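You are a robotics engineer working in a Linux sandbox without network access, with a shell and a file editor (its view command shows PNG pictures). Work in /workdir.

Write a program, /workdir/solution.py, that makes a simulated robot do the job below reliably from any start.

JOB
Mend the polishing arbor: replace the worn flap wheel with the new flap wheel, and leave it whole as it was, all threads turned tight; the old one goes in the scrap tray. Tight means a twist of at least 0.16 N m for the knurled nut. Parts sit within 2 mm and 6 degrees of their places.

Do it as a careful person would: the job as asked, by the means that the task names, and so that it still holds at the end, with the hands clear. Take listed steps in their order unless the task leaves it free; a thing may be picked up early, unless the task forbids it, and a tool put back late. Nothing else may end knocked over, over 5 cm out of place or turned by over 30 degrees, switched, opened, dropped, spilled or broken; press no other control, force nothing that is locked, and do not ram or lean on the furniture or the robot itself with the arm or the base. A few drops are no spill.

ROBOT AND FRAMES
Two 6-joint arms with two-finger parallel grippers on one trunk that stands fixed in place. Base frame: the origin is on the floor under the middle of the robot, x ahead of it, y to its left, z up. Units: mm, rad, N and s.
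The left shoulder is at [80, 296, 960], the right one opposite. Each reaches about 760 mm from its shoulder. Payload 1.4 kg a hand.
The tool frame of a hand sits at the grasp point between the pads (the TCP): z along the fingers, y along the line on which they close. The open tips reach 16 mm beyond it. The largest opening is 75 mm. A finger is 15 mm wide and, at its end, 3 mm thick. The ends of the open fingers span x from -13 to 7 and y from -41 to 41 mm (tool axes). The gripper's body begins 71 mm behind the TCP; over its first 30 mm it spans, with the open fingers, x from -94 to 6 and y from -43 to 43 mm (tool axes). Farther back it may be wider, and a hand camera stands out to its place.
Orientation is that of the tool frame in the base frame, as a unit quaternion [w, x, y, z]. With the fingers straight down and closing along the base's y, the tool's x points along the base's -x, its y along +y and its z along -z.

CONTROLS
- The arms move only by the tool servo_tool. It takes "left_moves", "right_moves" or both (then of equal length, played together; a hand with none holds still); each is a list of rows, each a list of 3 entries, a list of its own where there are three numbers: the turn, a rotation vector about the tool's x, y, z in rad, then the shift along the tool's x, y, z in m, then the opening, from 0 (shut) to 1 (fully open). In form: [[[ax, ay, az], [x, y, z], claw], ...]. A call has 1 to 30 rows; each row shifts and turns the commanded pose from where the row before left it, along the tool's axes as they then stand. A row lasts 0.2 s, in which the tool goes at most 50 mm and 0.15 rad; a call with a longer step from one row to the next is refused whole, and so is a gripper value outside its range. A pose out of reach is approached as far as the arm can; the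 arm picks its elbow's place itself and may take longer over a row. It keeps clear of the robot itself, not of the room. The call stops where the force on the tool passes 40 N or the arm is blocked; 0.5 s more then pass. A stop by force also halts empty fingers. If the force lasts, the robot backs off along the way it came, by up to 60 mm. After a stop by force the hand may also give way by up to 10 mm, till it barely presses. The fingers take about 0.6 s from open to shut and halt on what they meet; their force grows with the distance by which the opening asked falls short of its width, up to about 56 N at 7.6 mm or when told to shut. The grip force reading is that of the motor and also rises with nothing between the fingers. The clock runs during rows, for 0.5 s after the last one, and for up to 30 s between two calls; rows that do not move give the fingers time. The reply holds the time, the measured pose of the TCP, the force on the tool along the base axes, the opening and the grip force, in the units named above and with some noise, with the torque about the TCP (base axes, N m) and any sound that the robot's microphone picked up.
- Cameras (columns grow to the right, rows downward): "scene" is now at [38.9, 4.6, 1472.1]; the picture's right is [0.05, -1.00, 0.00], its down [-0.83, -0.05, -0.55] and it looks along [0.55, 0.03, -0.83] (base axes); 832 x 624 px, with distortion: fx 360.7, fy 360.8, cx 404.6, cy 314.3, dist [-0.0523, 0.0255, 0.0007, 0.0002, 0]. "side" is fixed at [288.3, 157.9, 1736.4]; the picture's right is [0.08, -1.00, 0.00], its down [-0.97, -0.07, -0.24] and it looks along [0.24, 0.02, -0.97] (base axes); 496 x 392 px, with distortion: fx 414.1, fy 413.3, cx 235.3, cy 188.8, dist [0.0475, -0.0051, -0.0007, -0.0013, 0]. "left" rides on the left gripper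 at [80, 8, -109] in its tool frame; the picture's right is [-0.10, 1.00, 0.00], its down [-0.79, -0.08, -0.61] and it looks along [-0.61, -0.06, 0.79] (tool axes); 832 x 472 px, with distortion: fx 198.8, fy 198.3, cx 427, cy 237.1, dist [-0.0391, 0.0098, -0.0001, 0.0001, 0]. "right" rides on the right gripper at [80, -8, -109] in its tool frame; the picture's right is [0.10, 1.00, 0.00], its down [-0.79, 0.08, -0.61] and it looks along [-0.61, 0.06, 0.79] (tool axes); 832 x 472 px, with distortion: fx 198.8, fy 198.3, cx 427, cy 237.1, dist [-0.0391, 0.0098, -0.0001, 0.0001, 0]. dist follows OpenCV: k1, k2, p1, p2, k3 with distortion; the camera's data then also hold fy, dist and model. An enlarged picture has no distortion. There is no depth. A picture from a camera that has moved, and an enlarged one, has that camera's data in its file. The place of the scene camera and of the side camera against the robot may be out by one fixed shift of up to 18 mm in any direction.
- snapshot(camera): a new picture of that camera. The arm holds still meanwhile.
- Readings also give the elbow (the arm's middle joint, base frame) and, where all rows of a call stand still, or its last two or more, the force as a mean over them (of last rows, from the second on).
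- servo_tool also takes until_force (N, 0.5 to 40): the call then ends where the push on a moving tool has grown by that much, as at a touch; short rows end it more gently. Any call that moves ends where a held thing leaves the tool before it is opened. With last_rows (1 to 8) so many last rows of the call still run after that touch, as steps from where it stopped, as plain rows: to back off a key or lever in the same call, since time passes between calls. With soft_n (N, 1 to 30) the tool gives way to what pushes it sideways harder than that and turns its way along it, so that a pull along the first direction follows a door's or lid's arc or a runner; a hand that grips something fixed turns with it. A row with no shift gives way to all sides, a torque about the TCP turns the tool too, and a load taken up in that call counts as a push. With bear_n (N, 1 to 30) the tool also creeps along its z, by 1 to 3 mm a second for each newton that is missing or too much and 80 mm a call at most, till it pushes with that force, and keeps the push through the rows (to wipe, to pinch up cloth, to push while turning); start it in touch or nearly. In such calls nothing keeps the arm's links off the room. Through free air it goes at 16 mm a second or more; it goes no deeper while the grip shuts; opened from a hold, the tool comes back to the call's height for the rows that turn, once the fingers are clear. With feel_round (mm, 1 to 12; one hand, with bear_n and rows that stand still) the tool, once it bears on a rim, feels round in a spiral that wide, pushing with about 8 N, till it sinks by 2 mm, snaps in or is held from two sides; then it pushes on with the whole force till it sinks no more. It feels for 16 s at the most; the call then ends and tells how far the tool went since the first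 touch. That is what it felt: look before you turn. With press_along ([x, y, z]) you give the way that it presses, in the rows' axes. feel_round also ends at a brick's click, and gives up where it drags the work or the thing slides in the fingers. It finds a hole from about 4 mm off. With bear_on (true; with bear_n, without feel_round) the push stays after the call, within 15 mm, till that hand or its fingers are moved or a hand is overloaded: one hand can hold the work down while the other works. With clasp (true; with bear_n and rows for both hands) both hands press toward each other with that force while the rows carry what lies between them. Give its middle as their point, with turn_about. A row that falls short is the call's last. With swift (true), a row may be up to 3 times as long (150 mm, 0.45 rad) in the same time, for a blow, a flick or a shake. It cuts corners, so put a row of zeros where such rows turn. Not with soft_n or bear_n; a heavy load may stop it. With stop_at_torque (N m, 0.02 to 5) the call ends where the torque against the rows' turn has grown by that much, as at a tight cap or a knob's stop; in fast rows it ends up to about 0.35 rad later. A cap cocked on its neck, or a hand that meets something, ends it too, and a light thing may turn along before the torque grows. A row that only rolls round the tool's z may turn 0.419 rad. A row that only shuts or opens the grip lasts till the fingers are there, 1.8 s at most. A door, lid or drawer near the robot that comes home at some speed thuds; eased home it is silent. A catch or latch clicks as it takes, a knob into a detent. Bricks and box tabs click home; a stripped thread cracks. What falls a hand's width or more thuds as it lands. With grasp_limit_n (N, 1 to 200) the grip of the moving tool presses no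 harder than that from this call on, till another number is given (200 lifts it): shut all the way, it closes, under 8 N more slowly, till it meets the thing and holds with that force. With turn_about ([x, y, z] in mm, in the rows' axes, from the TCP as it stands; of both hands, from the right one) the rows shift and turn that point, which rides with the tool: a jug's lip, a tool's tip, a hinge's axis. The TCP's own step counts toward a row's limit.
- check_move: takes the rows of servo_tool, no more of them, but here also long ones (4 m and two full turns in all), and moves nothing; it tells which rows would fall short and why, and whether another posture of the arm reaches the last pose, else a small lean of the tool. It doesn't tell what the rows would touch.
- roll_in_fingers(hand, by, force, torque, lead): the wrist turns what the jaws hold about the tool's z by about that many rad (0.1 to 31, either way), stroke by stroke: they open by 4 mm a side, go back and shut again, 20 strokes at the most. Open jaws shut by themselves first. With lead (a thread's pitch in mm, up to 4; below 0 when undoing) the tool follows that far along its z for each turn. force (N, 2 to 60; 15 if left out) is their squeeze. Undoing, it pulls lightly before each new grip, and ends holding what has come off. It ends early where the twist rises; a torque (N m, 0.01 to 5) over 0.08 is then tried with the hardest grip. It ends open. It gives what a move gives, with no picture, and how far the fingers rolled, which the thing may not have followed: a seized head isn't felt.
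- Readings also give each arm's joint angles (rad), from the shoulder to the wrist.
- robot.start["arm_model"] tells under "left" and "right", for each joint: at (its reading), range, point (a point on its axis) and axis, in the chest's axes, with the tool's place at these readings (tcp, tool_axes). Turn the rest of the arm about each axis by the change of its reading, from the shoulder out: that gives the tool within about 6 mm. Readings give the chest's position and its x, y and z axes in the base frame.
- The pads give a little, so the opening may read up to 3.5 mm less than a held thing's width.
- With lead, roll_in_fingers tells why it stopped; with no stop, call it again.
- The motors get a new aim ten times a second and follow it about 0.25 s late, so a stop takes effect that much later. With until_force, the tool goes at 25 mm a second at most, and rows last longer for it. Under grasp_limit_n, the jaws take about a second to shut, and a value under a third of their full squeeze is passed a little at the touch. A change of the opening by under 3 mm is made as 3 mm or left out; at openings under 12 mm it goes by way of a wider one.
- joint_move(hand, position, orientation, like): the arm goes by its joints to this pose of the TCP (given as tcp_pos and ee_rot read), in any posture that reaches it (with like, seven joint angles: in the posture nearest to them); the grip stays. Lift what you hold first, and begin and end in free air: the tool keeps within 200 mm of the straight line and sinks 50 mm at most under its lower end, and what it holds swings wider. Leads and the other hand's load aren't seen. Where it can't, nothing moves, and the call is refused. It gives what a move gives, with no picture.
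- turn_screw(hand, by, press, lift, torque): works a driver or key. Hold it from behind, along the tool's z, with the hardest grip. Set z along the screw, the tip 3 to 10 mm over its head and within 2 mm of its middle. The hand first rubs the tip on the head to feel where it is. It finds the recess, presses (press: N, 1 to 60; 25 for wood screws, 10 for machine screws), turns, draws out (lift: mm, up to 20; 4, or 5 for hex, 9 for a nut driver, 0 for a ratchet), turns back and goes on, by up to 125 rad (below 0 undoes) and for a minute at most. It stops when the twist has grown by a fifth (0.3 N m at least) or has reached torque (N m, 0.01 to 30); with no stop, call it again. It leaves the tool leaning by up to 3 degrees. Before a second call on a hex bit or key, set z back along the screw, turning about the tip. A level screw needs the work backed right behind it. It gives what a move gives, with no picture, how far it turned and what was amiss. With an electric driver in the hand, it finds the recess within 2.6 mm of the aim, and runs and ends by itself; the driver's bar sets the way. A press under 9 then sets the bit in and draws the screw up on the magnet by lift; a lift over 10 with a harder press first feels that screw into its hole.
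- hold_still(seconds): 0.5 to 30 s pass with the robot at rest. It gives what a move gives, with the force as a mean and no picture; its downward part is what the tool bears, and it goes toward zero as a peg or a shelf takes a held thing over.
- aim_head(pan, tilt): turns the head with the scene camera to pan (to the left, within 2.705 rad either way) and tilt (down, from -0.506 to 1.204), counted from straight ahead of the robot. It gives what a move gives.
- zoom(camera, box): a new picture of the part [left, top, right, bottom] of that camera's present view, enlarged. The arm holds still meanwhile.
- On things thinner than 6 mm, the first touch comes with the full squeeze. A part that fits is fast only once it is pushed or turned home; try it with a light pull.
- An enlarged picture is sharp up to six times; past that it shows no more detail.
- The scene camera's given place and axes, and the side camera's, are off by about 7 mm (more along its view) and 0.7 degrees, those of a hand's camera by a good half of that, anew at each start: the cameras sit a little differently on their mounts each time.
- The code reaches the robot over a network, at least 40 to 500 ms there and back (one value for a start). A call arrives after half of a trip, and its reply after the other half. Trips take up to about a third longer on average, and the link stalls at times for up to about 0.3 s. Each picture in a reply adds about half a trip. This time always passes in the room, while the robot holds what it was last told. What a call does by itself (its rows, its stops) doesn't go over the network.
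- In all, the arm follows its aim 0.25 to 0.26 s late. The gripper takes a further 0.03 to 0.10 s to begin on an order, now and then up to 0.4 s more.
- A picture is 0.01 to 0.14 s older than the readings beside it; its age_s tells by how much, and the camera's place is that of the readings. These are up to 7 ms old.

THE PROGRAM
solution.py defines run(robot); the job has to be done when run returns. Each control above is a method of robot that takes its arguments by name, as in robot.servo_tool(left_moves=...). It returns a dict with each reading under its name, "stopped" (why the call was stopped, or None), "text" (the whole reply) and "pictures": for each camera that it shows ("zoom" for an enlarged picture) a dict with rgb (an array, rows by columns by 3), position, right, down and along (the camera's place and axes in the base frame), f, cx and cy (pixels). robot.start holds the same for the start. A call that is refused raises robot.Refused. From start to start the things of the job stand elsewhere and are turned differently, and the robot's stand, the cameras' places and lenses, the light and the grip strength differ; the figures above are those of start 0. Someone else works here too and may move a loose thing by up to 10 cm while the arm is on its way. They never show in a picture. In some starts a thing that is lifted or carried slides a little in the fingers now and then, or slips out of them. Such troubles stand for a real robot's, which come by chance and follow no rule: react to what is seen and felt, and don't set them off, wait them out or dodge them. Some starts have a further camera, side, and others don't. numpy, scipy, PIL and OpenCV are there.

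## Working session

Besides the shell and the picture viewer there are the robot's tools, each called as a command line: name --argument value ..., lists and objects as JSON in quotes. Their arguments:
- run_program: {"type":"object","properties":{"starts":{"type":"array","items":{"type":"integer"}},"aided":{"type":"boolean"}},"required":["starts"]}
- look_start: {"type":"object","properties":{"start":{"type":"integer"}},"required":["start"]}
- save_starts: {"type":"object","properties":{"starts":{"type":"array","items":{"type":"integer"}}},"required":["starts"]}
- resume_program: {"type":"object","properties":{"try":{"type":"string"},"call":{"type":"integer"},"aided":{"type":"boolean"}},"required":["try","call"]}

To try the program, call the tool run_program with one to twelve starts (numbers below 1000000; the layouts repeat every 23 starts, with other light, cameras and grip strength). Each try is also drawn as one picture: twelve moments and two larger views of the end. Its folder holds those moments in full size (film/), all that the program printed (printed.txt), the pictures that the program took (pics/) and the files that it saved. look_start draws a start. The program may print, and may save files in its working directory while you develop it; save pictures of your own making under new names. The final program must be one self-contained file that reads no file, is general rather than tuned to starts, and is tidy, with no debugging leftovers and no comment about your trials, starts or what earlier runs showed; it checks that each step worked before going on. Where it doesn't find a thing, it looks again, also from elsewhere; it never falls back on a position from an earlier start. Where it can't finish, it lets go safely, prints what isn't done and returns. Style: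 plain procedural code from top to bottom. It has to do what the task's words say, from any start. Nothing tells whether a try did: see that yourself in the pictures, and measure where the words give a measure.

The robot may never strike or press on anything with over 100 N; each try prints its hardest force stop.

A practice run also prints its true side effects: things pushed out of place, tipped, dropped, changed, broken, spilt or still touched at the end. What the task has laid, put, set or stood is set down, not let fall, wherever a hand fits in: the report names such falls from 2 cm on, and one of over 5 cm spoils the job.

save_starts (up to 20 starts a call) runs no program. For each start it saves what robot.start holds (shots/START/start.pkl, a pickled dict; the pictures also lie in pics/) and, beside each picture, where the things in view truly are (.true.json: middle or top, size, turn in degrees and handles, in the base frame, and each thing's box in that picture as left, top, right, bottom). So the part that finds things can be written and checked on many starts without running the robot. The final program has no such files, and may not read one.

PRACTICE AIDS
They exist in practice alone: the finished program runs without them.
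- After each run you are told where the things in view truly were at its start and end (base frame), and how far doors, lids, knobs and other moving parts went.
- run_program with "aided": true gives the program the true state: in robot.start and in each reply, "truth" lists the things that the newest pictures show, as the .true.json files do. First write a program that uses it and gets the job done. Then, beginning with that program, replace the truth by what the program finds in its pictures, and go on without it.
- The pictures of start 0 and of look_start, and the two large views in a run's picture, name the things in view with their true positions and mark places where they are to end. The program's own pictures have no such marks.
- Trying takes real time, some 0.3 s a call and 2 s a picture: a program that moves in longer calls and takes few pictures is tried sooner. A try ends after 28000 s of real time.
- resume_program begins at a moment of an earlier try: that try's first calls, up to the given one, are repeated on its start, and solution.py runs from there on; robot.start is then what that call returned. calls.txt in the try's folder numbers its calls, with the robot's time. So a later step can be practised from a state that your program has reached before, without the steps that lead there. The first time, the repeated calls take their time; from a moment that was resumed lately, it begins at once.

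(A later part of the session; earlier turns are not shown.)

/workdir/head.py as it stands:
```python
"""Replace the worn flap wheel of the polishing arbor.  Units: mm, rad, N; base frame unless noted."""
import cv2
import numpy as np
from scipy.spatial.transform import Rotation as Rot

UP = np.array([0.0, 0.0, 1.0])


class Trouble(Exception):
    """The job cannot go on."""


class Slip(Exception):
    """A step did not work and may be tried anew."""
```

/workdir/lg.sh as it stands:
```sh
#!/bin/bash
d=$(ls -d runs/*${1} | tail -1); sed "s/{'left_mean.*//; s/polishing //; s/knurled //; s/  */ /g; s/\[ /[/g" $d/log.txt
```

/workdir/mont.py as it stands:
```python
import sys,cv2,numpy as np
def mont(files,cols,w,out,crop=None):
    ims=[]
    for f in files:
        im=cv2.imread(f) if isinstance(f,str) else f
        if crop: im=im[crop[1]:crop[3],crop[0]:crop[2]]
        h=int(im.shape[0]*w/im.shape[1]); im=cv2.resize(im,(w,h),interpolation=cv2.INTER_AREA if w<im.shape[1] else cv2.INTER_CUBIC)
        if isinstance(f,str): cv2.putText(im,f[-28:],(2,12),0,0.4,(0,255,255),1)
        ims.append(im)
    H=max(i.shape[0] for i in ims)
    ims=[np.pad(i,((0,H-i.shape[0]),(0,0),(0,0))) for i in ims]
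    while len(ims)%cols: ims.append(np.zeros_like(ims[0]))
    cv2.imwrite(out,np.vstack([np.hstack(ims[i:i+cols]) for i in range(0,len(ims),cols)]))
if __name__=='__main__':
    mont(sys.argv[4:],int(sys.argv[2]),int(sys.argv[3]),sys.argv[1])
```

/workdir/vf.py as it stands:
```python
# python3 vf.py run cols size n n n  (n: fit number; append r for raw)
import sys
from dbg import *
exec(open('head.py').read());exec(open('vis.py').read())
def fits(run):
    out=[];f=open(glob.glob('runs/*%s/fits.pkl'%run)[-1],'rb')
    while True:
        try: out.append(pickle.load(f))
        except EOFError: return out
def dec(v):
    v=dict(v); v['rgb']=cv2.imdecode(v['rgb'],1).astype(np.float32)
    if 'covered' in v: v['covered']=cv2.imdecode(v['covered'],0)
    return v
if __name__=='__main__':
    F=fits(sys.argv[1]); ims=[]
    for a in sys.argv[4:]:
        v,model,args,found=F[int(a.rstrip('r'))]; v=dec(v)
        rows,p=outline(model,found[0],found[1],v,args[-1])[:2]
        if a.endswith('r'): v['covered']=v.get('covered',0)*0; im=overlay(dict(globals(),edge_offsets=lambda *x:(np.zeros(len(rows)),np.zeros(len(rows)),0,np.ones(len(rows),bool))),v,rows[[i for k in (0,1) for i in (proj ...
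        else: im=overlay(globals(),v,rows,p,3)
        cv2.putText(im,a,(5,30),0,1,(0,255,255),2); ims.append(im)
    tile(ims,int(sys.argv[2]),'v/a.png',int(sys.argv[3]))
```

run_program --starts '[0,5,6,9]' --aided true

```text
start 0: the program crashed; ended at 294 s after 95 calls; force stops 0; side effects: arbor nut is still touched; picture: runs/017_start0/film.png
truly, at the start (base frame, mm): polishing arbor middle [451.0, 165.0, 804.0], turned -92.0 degrees; new flap wheel middle [591.0, 58.0, 755.0], turned 146.0 degrees; fleece wheel middle [451.0, 165.0, 832.0], turned -92.0 degrees; arbor flange middle [451.0, 165.0, 847.0], turned -92.0 degrees; knurled nut middle [451.0, 165.0, 861.0], turned -92.0 degrees; worn flap wheel middle [451.0, 165.0, 807.0], turned -92.0 degrees; scrap tray top [535.0, -110.0, 744.0], turned -90.0 degrees; scrap tray middle [535.0, -110.0, 757.0], turned -90.0 degrees; small flap wheel middle [555.0, -260.0, 750.0], turned -103.0 degrees
truly, at the end (base frame, mm): polishing arbor middle [450.0, 166.0, 804.0], turned -89.0 degrees; new flap wheel middle [591.0, 58.0, 755.0], turned 146.0 degrees; fleece wheel middle [450.0, 166.0, 832.0], turned -89.0 degrees; arbor flange middle [450.0, 166.0, 847.0], turned -89.0 degrees; knurled nut middle [416.0, 246.0, 748.0], turned 9.0 degrees; worn flap wheel middle [451.0, 166.0, 807.0], turned -89.0 degrees; scrap tray top [535.0, -110.0, 744.0], turned -90.0 degrees; polishing compound bar middle [475.0, 580.0, 750.0], turned -79.0 degrees; scrap tray middle [535.0, -110.0, 757.0], turned -90.0 degrees; leaflet middle [825.0, 158.0, 873.0], turned -91.0 degrees
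Traceback (most recent call last):
  File "solution.py", line 897, in run
    put_down(L, p)
    ~~~~~~~~^^^^^^
  File "solution.py", line 684, in put_down
    glide(hand, raised(pose, -depth), step=10)
    ~~~~~^^^^^^^^^^^^^^^^^^^^^^^^^^^^^^^^^^^^^
  File "solution.py", line 407, in glide
    play(hand, leading(hand, way[1:]))
    ~~~~^^^^^^^^^^^^^^^^^^^^^^^^^^^^^^
  File "solution.py", line 357, in play
    raise Slip(reply['stopped'])
<run_path>.Slip: stopped in row 6 (left hand): the held thing left the tool; the commanded pose is now the measured one

start 5: the program crashed; ended at 348 s after 146 calls; force stops 0; side effects: none; picture: runs/017_start5/film.png
truly, at the start (base frame, mm): polishing arbor middle [366.0, 136.0, 804.0], turned -34.0 degrees; new flap wheel middle [470.0, -5.0, 755.0], turned -124.0 degrees; fleece wheel middle [366.0, 136.0, 832.0], turned -34.0 degrees; arbor flange middle [366.0, 136.0, 847.0], turned -34.0 degrees; knurled nut middle [366.0, 136.0, 861.0], turned -34.0 degrees; worn flap wheel middle [366.0, 136.0, 807.0], turned -34.0 degrees; scrap tray top [385.0, -260.0, 744.0], turned -90.0 degrees; polishing compound bar middle [325.0, 430.0, 750.0], turned -79.0 degrees; scrap tray middle [385.0, -260.0, 757.0], turned -90.0 degrees
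truly, at the end (base frame, mm): polishing arbor middle [366.0, 137.0, 804.0], turned -29.0 degrees; new flap wheel middle [527.0, -76.0, 755.0], turned -126.0 degrees; fleece wheel middle [279.0, 58.0, 750.0], turned -50.0 degrees; arbor flange middle [365.0, 18.0, 745.0], turned -10.0 degrees; knurled nut middle [311.0, 237.0, 748.0], turned -162.0 degrees; worn flap wheel middle [405.0, 255.0, 755.0], turned -9.0 degrees; scrap tray top [385.0, -260.0, 744.0], turned -90.0 degrees; leaflet middle [696.0, -73.0, 873.0], turned -102.0 degrees; scrap tray middle [385.0, -260.0, 757.0], turned -90.0 degrees; small flap wheel middle [405.0, -410.0, 750.0], turned -103.0 degrees
Traceback (most recent call last):
  File "solution.py", line 902, in run
    pick_up(L, name)
    ~~~~~~~^^^^^^^^^
  File "solution.py", line 700, in pick_up
    foot = see_part(hand, name, foot, 25)
  File "solution.py", line 651, in see_part
    return locate(hand, PARTS[name], foot, UP, across, 0.04, enough=0.5)[0]
           ~~~~~~^^^^^^^^^^^^^^^^^^^^^^^^^^^^^^^^^^^^^^^^^^^^^^^^^^^^^^^
  File "solution.py", line 627, in locate
    raise Slip('a thing is not where it was')
<run_path>.Slip: a thing is not where it was

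start 6: the program crashed; ended at 221 s after 79 calls; force stops 0; side effects: none; picture: runs/017_start6/film.png
truly, at the start (base frame, mm): polishing arbor middle [516.0, 34.0, 804.0], turned -77.0 degrees; new flap wheel middle [471.0, 253.0, 755.0], turned 8.0 degrees; fleece wheel middle [516.0, 34.0, 832.0], turned -77.0 degrees; arbor flange middle [516.0, 34.0, 847.0], turned -77.0 degrees; knurled nut middle [516.0, 34.0, 861.0], turned -77.0 degrees; worn flap wheel middle [516.0, 34.0, 807.0], turned -77.0 degrees; scrap tray top [485.0, -310.0, 744.0], turned -90.0 degrees; polishing compound bar middle [425.0, 380.0, 750.0], turned -79.0 degrees; scrap tray middle [485.0, -310.0, 757.0], turned -90.0 degrees
truly, at the end (base frame, mm): polishing arbor middle [512.0, 37.0, 804.0], turned -72.0 degrees; new flap wheel middle [471.0, 253.0, 755.0], turned 8.0 degrees; fleece wheel middle [512.0, 37.0, 832.0], turned -72.0 degrees; arbor flange middle [512.0, 37.0, 847.0], turned -72.0 degrees; knurled nut middle [512.0, 37.0, 870.0], turned 167.0 degrees; worn flap wheel middle [511.0, 37.0, 807.0], turned -72.0 degrees; scrap tray top [485.0, -310.0, 744.0], turned -90.0 degrees; leaflet middle [775.0, -66.0, 873.0], turned -74.0 degrees; scrap tray middle [485.0, -310.0, 757.0], turned -90.0 degrees; polishing compound bar middle [425.0, 380.0, 750.0], turned -79.0 degrees; small flap wheel middle [505.0, -460.0, 750.0], turned -103.0 degrees
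Traceback (most recent call last):
  File "solution.py", line 892, in run
    take_off(L, name)
    ~~~~~~~~^^^^^^^^^
  File "solution.py", line 731, in take_off
    raise Slip('the %s does not lift' % name)
<run_path>.Slip: the nut does not lift

start 9: the program crashed; ended at 313 s after 137 calls; force stops 0; side effects: none; picture: runs/017_start9/film.png
truly, at the start (base frame, mm): polishing arbor middle [524.0, 196.0, 804.0], turned -78.0 degrees; new flap wheel middle [663.0, 216.0, 755.0], turned -91.0 degrees; fleece wheel middle [524.0, 196.0, 832.0], turned -78.0 degrees; arbor flange middle [524.0, 196.0, 847.0], turned -78.0 degrees; knurled nut middle [524.0, 196.0, 861.0], turned -78.0 degrees; worn flap wheel middle [524.0, 196.0, 807.0], turned -78.0 degrees; scrap tray top [585.0, -160.0, 744.0], turned -90.0 degrees; polishing compound bar middle [525.0, 530.0, 750.0], turned -79.0 degrees; scrap tray middle [585.0, -160.0, 757.0], turned -90.0 degrees
truly, at the end (base frame, mm): polishing arbor middle [525.0, 196.0, 804.0], turned -77.0 degrees; new flap wheel middle [663.0, 216.0, 755.0], turned -91.0 degrees; fleece wheel middle [563.0, 90.0, 750.0], turned -36.0 degrees; arbor flange middle [444.0, 108.0, 745.0], turned -98.0 degrees; knurled nut middle [469.0, 295.0, 748.0], turned 12.0 degrees; worn flap wheel middle [566.0, 319.0, 755.0], turned -62.0 degrees; scrap tray top [585.0, -160.0, 744.0], turned -90.0 degrees; polishing compound bar middle [525.0, 530.0, 750.0], turned -79.0 degrees
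Traceback (most recent call last):
  File "solution.py", line 902, in run
    pick_up(L, name)
    ~~~~~~~^^^^^^^^^
  File "solution.py", line 698, in pick_up
    travel(hand, grasp_pose(foot, HOVER + 10, *lean))
                 ~~~~~~~~~~^^^^^^^^^^^^^^^^^^^^^^^^^
TypeError: Value after * must be an iterable, not NoneType
```

```bash
cd /workdir; echo == 0; ./lg.sh 017_start0 | sed -n '/nutfree/,$p' | cut -c1-190; echo == 6;  ./lg.sh 017_start6 | tail -28 | cut -c1-190;  ./lg.sh 017_start6 | grep -E "truth nut" | awk '{printf "%s%s ",$5,$6}'; echo;  ./lg.sh 017_start6 | grep -E "^nut rise" | awk '{printf "%.1f ",$3}'
```

```text
== 0
CHECKPOINT nutfree t 272.5
 . 274.9 l [445.5 168.3 886.2] lag [2.9 0.8 0.7] [-0.2 0.7 0.4] w 74.8 F [3.2 -1.6 0.4] M [0.04 0.02 0.02] 
 . 276.0 l [446.7 166.3 908.3] lag [1.5 1.4 -3.9] [-0.4 1.1 0.2] w 74.8 F [-1.4 1.3 -2.5] M [-0.08 -0.05 -0.05] 
 fit#69 [449.28 166.56 741.89] -> [448.94 165.35 741.95] [-0.03 -0.13] 0.733
 fit#70 [448.94 165.35 741.95] -> [448.94 165.35 741.95] [-0.03 -0.13] 0.733
 fit#71 [448.87 165.08 864.58] -> [448.45 165. 864.9 ] [-0.03 -0.13] 0.884
nut rise 9.666 off [-0.42 -0.07 0.29] 0.884
arbor [448.85 164.98 741.95] skew [2.2 -0.59 0.01]
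 . 278.1 l [443.5 166.9 887.4] lag [4.2 2.2 13.2] [-0.9 -0.6 -0.2] w 74.8 F [1.7 0.4 3.1] M [0.01 0.06 -0.01] 
 left [1.73 -0.67 -2.9 ] [0.47 -0.35 0.08] sag [2.56 1.41 1.83]
 . 281.2 l [444.3 166.5 885.4] lag [1.6 1.7 2.7] [-0.3 0.5 -0.1] w 74.8 F [1.1 0.1 -0.6] M [0. 0.01 -0.03] 
 left [0.93 -0.27 -0.9 ] [0.32 -0.55 0.06] sag [1.91 1.6 2.46]
 . 283.1 l [444.4 166.6 885.4] lag [1.7 1.8 2.7] [-0.3 0.5 -0.1] w 28.9 F [-0.1 0.3 0.2] M [-0.03 0.01 0.01] 
 truth nut [450, 166, 870] y39 t0; arbor [450, 166, 804] y-89 t0;
 fit#72 [448.82 164.88 863.95] -> [447.93 165.41 865.03] [-0.23 0.14] 0.953
held nut [5.16 0.21 20.05] [-0.42 -0.01 -0.91]
 . 285.2 l [443.7 167.6 893.2] lag [-1.4 3.4 -7.3] [0.3 1.7 0.2] w 28.9 F [-0.8 -0.3 -4.4] M [0.03 -0.07 0.08] 
lifted [-0.7 1. 7.8]
 truth nut [449, 166, 877] y39 t1; arbor [450, 166, 804] y-89 t0;
 . 286.5 l [442.8 166.3 904.1] lag [-1.8 2.8 -6.4] [0.1 1.9 0.3] w 28.9 F [0. 0.1 -3.8] M [-0.03 -0.09 -0.01] 
 truth nut [449, 166, 888] y39 t1; arbor [450, 166, 804] y-89 t0;
 fit#73 [446.03 165.17 883.68] -> [446.49 164.96 883.41] [0.52 0.23] 0.88
held nut [4.81 0.16 20.5 ] [-0.41 -0. -0.91]
 . 290.3 l [393.4 268. 808.5] lag [4. 0.7 7. ] [0. 0.1 0.2] w 28.9 F [0.5 0. 0.7] M [0.07 0.09 0.03] 
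 . 292.8 l [400.4 264.3 769. ] lag [12.5 -1.6 23.3] [-1.4 -1.7 0.4] w 0.0 F [-0.5 1.3 0.7] M [-0.06 0.02 -0.01] stopped in row 6 (left hand): the held thing left the tool; the commanded pose
 . 294.0 l [400.5 264.4 769.1] lag [0.1 0.1 0.1] [0. 0. 0.] w 0.0 F [-0.7 0.5 0.9] M [0. -0.08 0.02] 
== 6
arbor [520.49 38.45 739.88] skew [1.87 -0.36 -0.04]
 left [1.03 -0.15 0.29] [-0.54 -0.16 -0.89] sag [-1.04 -1.56 -4.21]
 . 210.0 l [511.2 36.4 875. ] lag [15.7 -4.3 30.9] [-1.9 -5.5 1. ] w 28.8 F [-4.4 4.2 6.5] M [-0.15 -0.06 -0.08] 
 truth nut [517, 34, 870] y167 t0; arbor [517, 34, 804] y-74 t0;
 . 213.4 l [513.3 41.3 875.9] lag [-3.5 -4.6 -9.1] [0.7 0.7 0.9] w 46.8 F [0.4 0.6 0.4] M [0. 0. 0.04] 
 fit#60 [520.49 38.45 739.88] -> [517.97 45.7 734.82] [0.75 -2.8 ] 0.641
 fit#61 [517.97 45.7 734.82] -> [517.92 45.73 734.94] [0.73 -2.79] 0.648
 fit#62 [519.47 39.79 856.61] -> [518.47 40.93 858.06] [0.73 -2.79] 0.927
nut rise 9.719 off [-1.02 1.18 0.55] 0.927
arbor [519.71 38.86 734.96] skew [-0.93 -1.09 -0.02]
CHECKPOINT nutfree t 213.4
 . 214.9 l [513.8 41.8 876.1] lag [-3. -4.1 -8.9] [0.6 0.6 0.7] w 75.0 F [2.4 -2. -0.1] M [0.02 -0.03 0.08] 
 . 215.7 l [514. 41.9 897. ] lag [-4.7 -1.8 -15.6] [0.9 1.3 0.7] w 75.0 F [-0.1 -0.2 -2.3] M [-0.01 -0.06 0.03] 
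 fit#63 [519.71 38.86 734.96] -> [520.18 39.57 735.44] [-0.03 -0.02] 0.689
 fit#64 [520.18 39.57 735.44] -> [520.18 39.57 735.45] [-0.03 -0.02] 0.689
 fit#65 [520.12 39.53 858.16] -> [519. 40.75 858.71] [-0.03 -0.02] 0.918
nut rise 9.504 off [-1.12 1.23 0.76] 0.918
arbor [520.1 39.51 735.44] skew [-0.95 -1.06 -0.02]
 . 217.3 l [514.9 41.3 878.7] lag [0.7 -5.7 7.4] [-0.5 -1. 0.8] w 75.0 F [-0.7 -0.7 2.1] M [0.03 0.05 -0.01] 
 left [0.19 1.13 -1.27] [0.09 0.07 -0.62] sag [-1.04 -1.56 -4.21]
 . 218.4 l [515.1 42.3 877.3] lag [0.9 -4.7 6. ] [-0.4 -0.8 0.5] w 29.1 F [0. 0.1 2.6] M [0.04 -0.03 0.07] 
 truth nut [517, 34, 870] y167 t0; arbor [517, 34, 804] y-74 t0;
 fit#66 [520.06 39.44 857.44] -> [518.37 40.56 857.72] [0.02 0.14] 0.885
held nut [9.75 0.13 17.38] [-0.64 0. -0.77]
 . 219.9 l [509.8 43.5 878.8] lag [-8.7 1. -22.1] [1.2 2.5 0.2] w 29.1 F [-2. 1.8 -6. ] M [-0.15 -0.15 -0.02] 
lifted [-5.3 1.2 1.5]
 truth nut [512, 37, 870] y167 t0; arbor [512, 37, 804] y-72 t0;
 . 221.3 l [509.2 42.7 878.5] lag [-1.6 -2.4 -4.5] [-0. 0.2 0.2] w 74.8 F [-0.2 -0.1 -2.2] M [-0.03 -0.03 0.01] 
862]y41 862]y161 863]y-78 863]y42 864]y162 864]y-77 865]y43 865]y164 866]y-76 866]y45 867]y165 867]y-75 868]y46 868]y166 869]y-74 869]y47 870]y167 870]y167 870]y167 
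1.2 1.1 1.2 -0.3 -1.5 -1.4 -1.1 -2.2 -2.0 -1.5 -1.2 -1.5 -1.1 0.9 6.3 6.8 7.4 7.9 8.4 8.8 9.7 9.5 
```

```bash
cd /workdir; ./lg.sh 017_start6 | grep -E "fit#|nut rise|^arbor|gauge" | head -24 | cut -c1-150; python3 vf.py 017_start6 4 420 5 6 9 10 12 13 61 61r
```

```text
 fit#0 [516. 34. 740.] -> [514.66 43.4 733.34] [1.42 -0.94] 0.728
 fit#1 [514.66 43.4 733.34] -> [514.63 43.42 733.35] [1.43 -0.95] 0.725
 fit#2 [517.46 41.54 846.3 ] -> [517.21 41.57 847.72] [1.43 -0.95] 0.938
nut rise 1.221 off [-0.28 0.05 0.2 ] 0.938
arbor [519.49 40.18 733.51] skew [-0.95 -1.43 0. ]
 fit#3 [519.49 40.18 733.51] -> [511.24 40.13 733.77] [2.06 -0.27] 0.776
 fit#4 [511.24 40.13 733.77] -> [511.23 40.13 733.76] [2.07 -0.26] 0.778
 fit#5 [515.37 39.6 847.91] -> [516.49 40.02 847.18] [2.07 -0.26] 0.83
nut rise 1.137 off [1.13 0.42 -0.64] 0.83
arbor [517.05 39.38 733.78] skew [-1.22 -3.51 -0.01]
 fit#6 [517.05 39.38 733.78] -> [526.08 38.05 736.03] [-2.19 0.66] 0.724
 fit#7 [526.08 38.05 736.03] -> [526.08 38.06 736.05] [-2.21 0.66] 0.716
 fit#8 [521.68 39.38 850.1 ] -> [522.63 38.59 849.56] [-2.21 0.66] 0.845
nut rise 1.186 off [0.95 -0.79 -0.59] 0.845
arbor [520.03 39.87 735.56] skew [-0.56 -1.3 -0.01]
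 fit#9 [520.03 39.87 735.56] -> [521.76 31.64 740.73] [-0.67 2.63] 0.762
 fit#10 [521.76 31.64 740.73] -> [521.77 31.65 740.75] [-0.67 2.65] 0.762
 fit#11 [520.43 36.93 854.81] -> [520.66 35.76 852.87] [-0.67 2.65] 0.436
nut rise -0.255 off [0.22 -1.1 -0.51] 0.436
arbor [519.95 38.83 740.17] skew [2.09 -0.63 -0.04]
gauge [[-1.53 -0.77 1.42 0.99 -0.76 -0.01]
 fit#12 [519.95 38.83 740.17] -> [520.35 39.57 739.94] [-0.13 -0.16] 0.694
 fit#13 [520.35 39.57 739.94] -> [520.35 39.57 739.94] [-0.13 -0.16] 0.696
 fit#14 [520.09 39.26 852.69] -> [520.41 41.95 852.44] [-0.13 -0.16] 0.582
```

View /workdir/v/a.png

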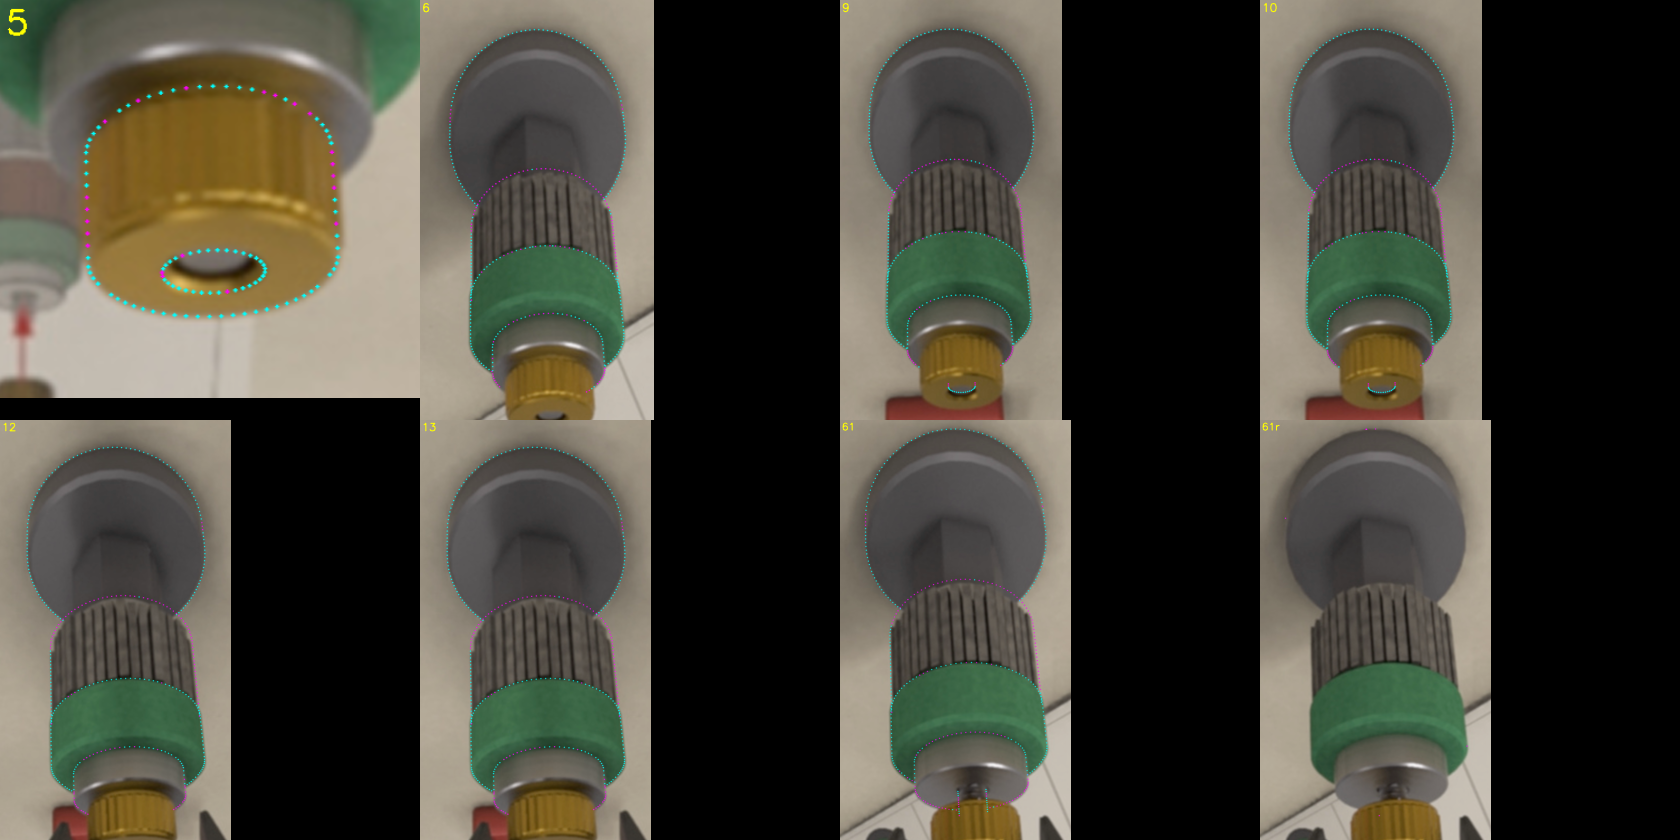

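```bash
cd /workdir; ls runs/017_start0 runs/017_start0/film; tail -5 runs/017_start0/calls.txt | cut -c1-300; echo; ./lg.sh 017_start5 | sed -n '/nutfree/,$p' | grep -vE "fit#|left " | cut -c1-170
```

```text
runs/017_start0:
calls.txt
film
film.png
fits.pkl
log.txt
pics
printed.txt
solution.py
state_nutfree.pkl

runs/017_start0/film:
00_0s.png
01_20s.png
02_40s.png
03_57s.png
04_73s.png
05_90s.png
06_118s.png
07_149s.png
08_177s.png
09_215s.png
10_258s.png
11_294s.png
91 286.5 s servo_tool
92 286.9 s zoom
93 290.3 s servo_tool
94 292.8 s servo_tool
95 294.0 s joint_move

CHECKPOINT nutfree t 249.8
 . 251.4 l [361.2 135.2 886.9] lag [-4.4 -7.6 2.5] [0.3 0.6 -0.5] w 74.9 F [1.5 -1.6 0.1] M [0.06 0.01 0.03] 
 . 252.3 l [362.4 136. 909.2] lag [-7.1 -7.1 -2.2] [0.3 0.9 -1. ] w 74.9 F [0.6 -1.2 -2.1] M [-0.08 -0.03 -0.05] 
nut rise 9.677 off [-0.28 0.21 0.29] 0.886
arbor [365.2 135.63 742.59] skew [0.56 0.75 -0. ]
 . 254.2 l [360.2 137.4 884. ] lag [-3.7 -8.9 8.9] [-0.2 -0.1 -0.9] w 74.9 F [-0.4 0. 1.8] M [0.03 0.07 0. ] 
 . 257.1 l [361.3 136.4 885.2] lag [-4.6 -6.7 2.6] [0.1 0.3 -0.5] w 74.9 F [0.4 -0.4 -1.7] M [-0.01 -0.01 0. ] 
 . 258.4 l [361.3 136.7 885.1] lag [-4.6 -6.4 2.5] [0.3 0.1 -0.5] w 28.9 F [-1.9 -0.4 -0.2] M [-0.03 -0.06 0.01] 
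 truth nut [365, 136, 870] y-142 t0; arbor [366, 136, 804] y-29 t0;
held nut [5.28 0.06 18.59] [-0.42 0. -0.91]
 . 260.0 l [360.4 137.6 894.4] lag [-7.9 -4.1 -4.8] [0.8 1.4 -0.2] w 28.9 F [0.7 0.5 -2.5] M [0.02 -0.04 0.01] 
lifted [-0.9 0.9 9.3]
 truth nut [364, 137, 879] y-142 t1; arbor [366, 136, 804] y-29 t0;
 . 261.2 l [360.8 137. 904.3] lag [-6.9 -4.1 -4.9] [0.7 1.4 -0.3] w 28.9 F [0.4 1.1 -2.9] M [-0.01 -0.03 0. ] 
 truth nut [365, 137, 889] y-142 t1; arbor [366, 136, 804] y-29 t0;
held nut [5.06 0. 18.96] [-0.42 0. -0.91]
 . 264.4 l [310.1 240. 808.3] lag [-2.4 -5.7 7.1] [0.4 -0.1 -0.3] w 28.9 F [-0.7 -1. 3.1] M [0.04 0.06 0.03] 
 . 266.4 l [307.6 239.4 760.5] lag [-2.8 -4.3 14.5] [0.6 0.2 -0.3] w 29.2 F [-6.6 2.6 20.4] M [0.06 -0.15 -0.01] 
 . 267.9 l [307. 240.1 761.2] lag [-5.1 -5.6 3.3] [0.1 0.3 -0.2] w 52.3 F [-2.2 -0.6 -0.6] M [-0.02 -0.02 0.06] 
 . 269.6 l [309.9 239.8 824.5] lag [-6.3 -5.9 0. ] [0.3 0.8 -0.2] w 52.3 F [0.1 -0.5 -1.8] M [0.03 -0.04 0.02] 
put nut [309.37 237.09 741.1 ]
 truth nut [311, 237, 748] y-162 t0;
 . 270.7 l [309.7 240. 825.2] lag [-6.5 -5.7 0.7] [0.3 0.9 -0.2] w 74.9 F [-0.9 -0.1 -1.9] M [0.01 -0.01 -0.04] 
 . 273.4 l [361. 138.1 906. ] lag [-2.4 -6.2 10. ] [-0.4 -0.4 -0.7] w 74.9 F [2.5 0.5 2.2] M [0.02 0.08 -0.02] 
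arbor [364.81 133.62 742.5 ] skew [0.69 0.88 -0. ]
 . 275.3 l [360.9 136. 875.8] lag [-1.5 -6.6 8.8] [-0.5 -0.4 -0.7] w 74.9 F [1. -0.1 2. ] M [0.04 0.09 -0.01] 
arbor [364.21 133.21 742.25] skew [0.65 0.72 -0. ]
 . 276.8 l [360.1 135.8 861.7] lag [-1.4 -6.6 8.8] [-0.4 -0.4 -0.6] w 74.9 F [0.8 1.4 2.2] M [0.03 0.07 -0.02] 
 . 278.3 l [360.1 135.3 861.7] lag [-1.4 -7.1 8.8] [-0.3 -0.5 -0.6] w 38.6 F [-0.1 1. 3.7] M [-0.07 0.14 -0.03] 
 truth flange [365, 136, 848] y-29 t0; arbor [366, 136, 804] y-29 t0;
held flange [2.88 -0.01 17.77] [-0.42 0. -0.91]
 . 280.0 l [360.2 136. 870.3] lag [-7.4 -4. -5.4] [0.7 1.1 -0.2] w 38.6 F [0.3 1. -2.1] M [-0.01 -0.07 0.03] 
lifted [0.1 0.7 8.6]
 truth flange [365, 137, 856] y-29 t0; arbor [366, 136, 804] y-29 t0;
 . 281.7 l [358.8 136.9 900.5] lag [-7.4 -2.1 -5.3] [0.9 1.5 -0.4] w 38.6 F [-0.3 -0.3 -3.4] M [0. -0.05 0.02] 
 truth flange [363, 137, 885] y-29 t1; arbor [366, 136, 804] y-29 t0;
held flange [4.39 -0.18 19.03] [-0.42 -0. -0.91]
 . 285.0 l [356. 15.6 805.9] lag [-4.7 -7.4 7.4] [-0.4 0.4 -0.8] w 38.6 F [0.2 -0.5 0.7] M [0.03 0.09 -0.05] 
 . 286.9 l [358.6 14.7 760.3] lag [-3.5 -11.6 17.5] [-0.9 -0.2 -1. ] w 38.6 F [-3.5 3.8 8.7] M [0.15 0.14 -0.01] 
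 . 288.4 l [358.4 14.6 761. ] lag [-4.7 -6.4 3.3] [-0. -0. -0.4] w 61.6 F [0.7 -0.5 -1.3] M [0.01 0.06 -0.01] 
 . 290.1 l [359. 14.2 822.3] lag [-6.9 -3.6 -4.5] [0.9 0.7 -0.1] w 61.6 F [-0.7 0.1 -1.9] M [-0.05 -0.05 0.02] 
put flange [362.4 13.78 741.16]
 truth flange [365, 18, 745] y-10 t0;
 . 291.0 l [359.3 14.1 823.3] lag [-6.6 -3.7 -3.5] [0.7 0.7 -0.2] w 74.9 F [0.5 -0.4 -1.4] M [0.02 0.02 0.02] 
 . 293.7 l [360. 135.2 905.1] lag [-3.3 -8.3 9.5] [0. -0.7 -0.3] w 74.9 F [-2.1 -1. 0.8] M [0.04 0.02 0. ] 
arbor [365.05 135.09 743.14] skew [0.76 0.92 -0. ]
 . 295.8 l [360.6 138. 865.4] lag [-2.5 -7.6 8.7] [-0.1 -0.3 -0.3] w 74.9 F [0.9 -0.7 1.7] M [0.06 0.09 0.07] 
arbor [364.74 134.98 742.08] skew [0.7 0.68 -0. ]
 . 297.3 l [361. 136.6 844.3] lag [-0.6 -7.8 8.5] [-0.4 -0.3 -0.3] w 74.9 F [0.1 -1.2 2.3] M [0.02 0.06 0.02] 
 . 298.9 l [360.9 136.5 844.3] lag [-0.7 -7.9 8.5] [-0.4 -0.3 -0.3] w 54.6 F [0.6 1.3 1.6] M [0.03 0.07 0.02] 
 truth fleece wheel [366, 137, 832] y-29 t0; arbor [366, 136, 804] y-29 t0;
held fleece wheel [4.67 0.06 19.62] [-0.42 -0. -0.91]
 . 300.6 l [361.7 136.7 854. ] lag [-7.1 -4.3 -4.2] [0.4 0.9 -0.3] w 54.6 F [0. 0.1 -2.1] M [0. -0.03 -0.01] 
lifted [0.8 0.2 9.7]
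 truth fleece wheel [366, 136, 841] y-30 t0; arbor [366, 136, 804] y-29 t0;
 . 302.9 l [361.2 136.4 904.2] lag [-6. -4.4 -4.2] [0.5 0.9 -0.3] w 54.6 F [0.3 0.4 -1.6] M [-0.03 0. -0.03] 
 truth fleece wheel [366, 137, 891] y-29 t0; arbor [366, 136, 804] y-29 t0;
held fleece wheel [4.64 0.05 19.54] [-0.42 -0. -0.91]
 . 306.2 l [268.1 60.8 807.2] lag [-4.4 -6.9 6.7] [-0.2 0.1 -0.3] w 54.6 F [0.9 0.2 2. ] M [0.04 0.04 -0.04] 
 . 308.1 l [273.8 57.4 762.8] lag [0.2 -12.9 17.7] [-1.4 -1. -0.4] w 54.6 F [-3.3 3.5 14.5] M [0.03 0.31 0. ] 
 . 309.6 l [274.3 57.2 763.5] lag [-4. -6.5 3.3] [-0.2 0. -0.3] w 74.5 F [0. -1.5 -0.3] M [0.03 0.03 0.06] 
 . 311.3 l [274.8 56.4 825.6] lag [-7.1 -3.6 -2.3] [0.9 0.6 -0.2] w 74.5 F [-0.6 0.3 -1.3] M [-0.05 -0.03 0.01] 
put fleece wheel [276.55 54.16 743.17]
 truth fleece wheel [279, 58, 750] y-50 t0;
 . 312.2 l [274.9 56.3 825.6] lag [-7. -3.7 -2.3] [0.8 0.5 -0.2] w 74.5 F [0.1 -0.2 -1.4] M [-0.06 -0.04 -0.01] 
 . 314.9 l [362.6 136.8 904.7] lag [-1.8 -9.5 9.2] [-0.4 -0.8 -1.2] w 74.5 F [-0.5 -0.8 3.2] M [0.04 0.11 0.02] 
arbor [367.12 134.86 740.25] skew [0.44 0.3 0. ]
 . 317.3 l [361.8 138. 841.7] lag [-3.6 -8.9 7.7] [-0.1 -0.3 -1.1] w 74.5 F [-3.3 -0.2 1.7] M [-0.05 0.05 -0.03] 
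arbor [366.12 134.45 740.42] skew [0.48 0.43 -0. ]
 . 319.4 l [360.6 137.2 814.3] lag [-1.8 -7. 7.9] [-0.2 -0.2 -0.6] w 74.5 F [0.1 0. 1.2] M [0.03 0.1 0. ] 
 . 322.3 l [362.7 135.9 815.4] lag [-4.5 -6.7 2. ] [0.2 0.2 -0.6] w 74.5 F [0.7 -0.9 -0.1] M [-0.02 0.01 -0.04] 
 . 323.9 l [362.2 135.5 815.3] lag [-5. -7.1 1.9] [0.2 0.4 -0.7] w 55.0 F [0.8 0.2 0.6] M [-0.02 -0.01 -0.01] 
 truth worn wheel [366, 137, 807] y-29 t0; arbor [366, 137, 804] y-29 t0;
held worn wheel [3.01 -1.47 24.12] [-0.43 0. -0.9 ]
 . 325.6 l [362.2 136. 825.1] lag [-8.5 -3.9 -4.3] [0.6 1.2 -0.1] w 55.0 F [-0.8 0.4 -2.1] M [-0.02 -0.02 0.02] 
lifted [0. 0.5 9.8]
 truth worn wheel [365, 137, 816] y-30 t0; arbor [366, 137, 804] y-29 t0;
 . 328.7 l [362.2 135.4 904.2] lag [-6.3 -4.6 -5.6] [0.4 1.3 -0.4] w 55.0 F [0.1 0.5 -3.8] M [-0.02 -0.1 -0.01] 
 truth worn wheel [365, 136, 895] y-30 t1; arbor [366, 137, 804] y-29 t0;
held worn wheel [3.8 -1.06 22.96] [-0.45 -0.01 -0.9 ]
 . 331.7 l [397.6 256.5 809.7] lag [-1.4 -7.7 6.6] [0.3 -0.3 -0.7] w 55.0 F [2. -1.2 -0.2] M [0.04 0.09 -0.02] 
 . 333.6 l [401.1 255.7 762.4] lag [3.4 -8.5 14.7] [-0.1 -1.2 -0.6] w 55.0 F [-4.3 0.9 9.3] M [0.06 0.29 -0.01] 
 . 335.1 l [400.7 255.4 763. ] lag [-4.9 -6.9 2.8] [0. 0.1 -0.1] w 74.9 F [-2.3 0. 0.3] M [-0.01 -0.05 0.03] 
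 . 336.8 l [403.5 255. 825.6] lag [-6.3 -6.4 -2.5] [0.1 1. -0.2] w 74.9 F [-1.8 -0.3 -4. ] M [-0.04 -0.08 0.08] 
put worn wheel [407.75 253.65 740.17]
 truth worn wheel [405, 255, 755] y-9 t0;
CHECKPOINT bare t 336.8
 . 339.8 l [233.9 471. 1039.3] lag [-0.8 -7.3 1.5] [0.3 -0. -0.3] w 74.9 F [-2.4 -3.2 -3.8] M [0.05 -0.01 0.02] 
pick new wheel (np.float64(-0.339470450492706), 0.44)
 . 341.3 l [233.5 471.5 1039.5] lag [-1.2 -6.8 1.7] [0.3 -0.1 -0.2] w 74.9 F [-1.5 -3.1 -2. ] M [0.04 0. 0.05] 
 . 347.0 l [465.6 -4.5 817.2] lag [-0.2 -7.6 12.7] [-0.3 -1.1 0.3] w 74.9 F [0.1 0. 2.5] M [0.08 0.05 0.04] 
 truth new wheel [491, -31, 755] y-125 t0;
```

View /workdir/runs/017_start0/film.png

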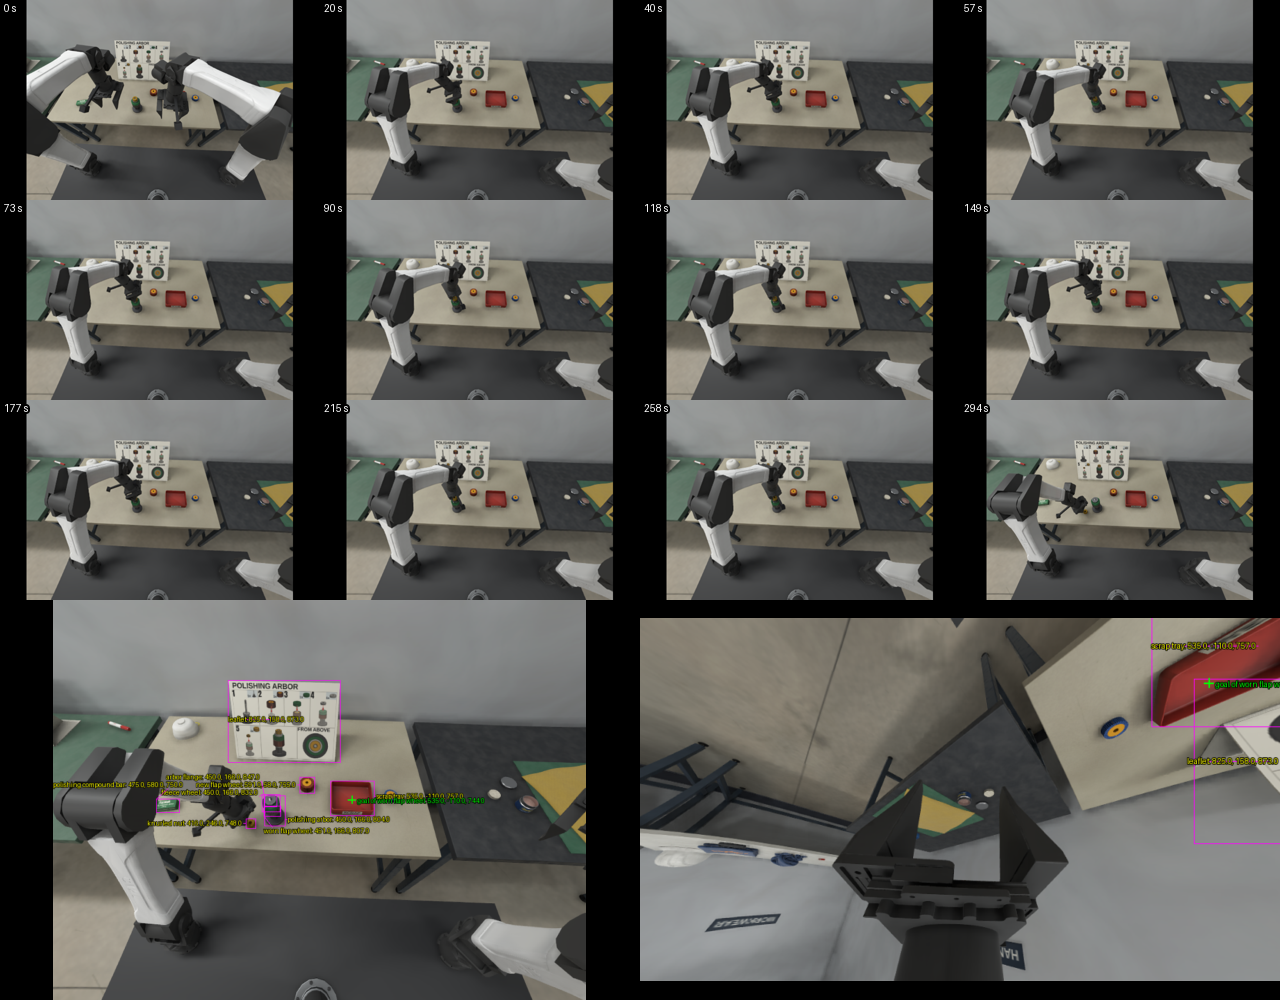

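```bash
cd /workdir; ls runs/017_start5/pics/*.png | tail -16; ./lg.sh 017_start5 | sed -n '/nutfree/,$p' | grep -E "fit#" | awk '{print $1,$NF}' | tr '\n' ' '; P=($(ls runs/017_start5/pics/*.png | tail -16)); python3 mont.py v/a.png 3 600 ${P[3]} ${P[4]} ${P[7]} ${P[10]} ${P[11]} ${P[13]}
```

```text
runs/017_start5/pics/128_zoom.png
runs/017_start5/pics/130_zoom.png
runs/017_start5/pics/133_zoom.png
runs/017_start5/pics/137_zoom.png
runs/017_start5/pics/145_zoom.png
runs/017_start5/pics/147_zoom.png
runs/017_start5/pics/150_zoom.png
runs/017_start5/pics/153_zoom.png
runs/017_start5/pics/161_zoom.png
runs/017_start5/pics/163_zoom.png
runs/017_start5/pics/167_zoom.png
runs/017_start5/pics/171_zoom.png
runs/017_start5/pics/177_scene.png
runs/017_start5/pics/178_zoom.png
runs/017_start5/pics/181_zoom.png
runs/017_start5/pics/182_zoom.png
fit#72 0.731 fit#73 0.733 fit#74 0.886 fit#75 0.975 fit#76 0.926 fit#77 0.703 fit#78 0.7 fit#79 0.634 fit#80 0.636 fit#81 0.5 fit#82 0.108 fit#83 0.793 fit#84 0.793 fit#85 0.734 fit#86 0.734 fit#87 0.917 fit#88 1.0 fit#89 0.678 fit#90 0.678 fit#91 0.66 fit#92 0.66 fit#93 0.383 fit#94 0.398 fit#95 0.138 fit#96 0.162 fit#97 0.127 fit#98 0.115 
```

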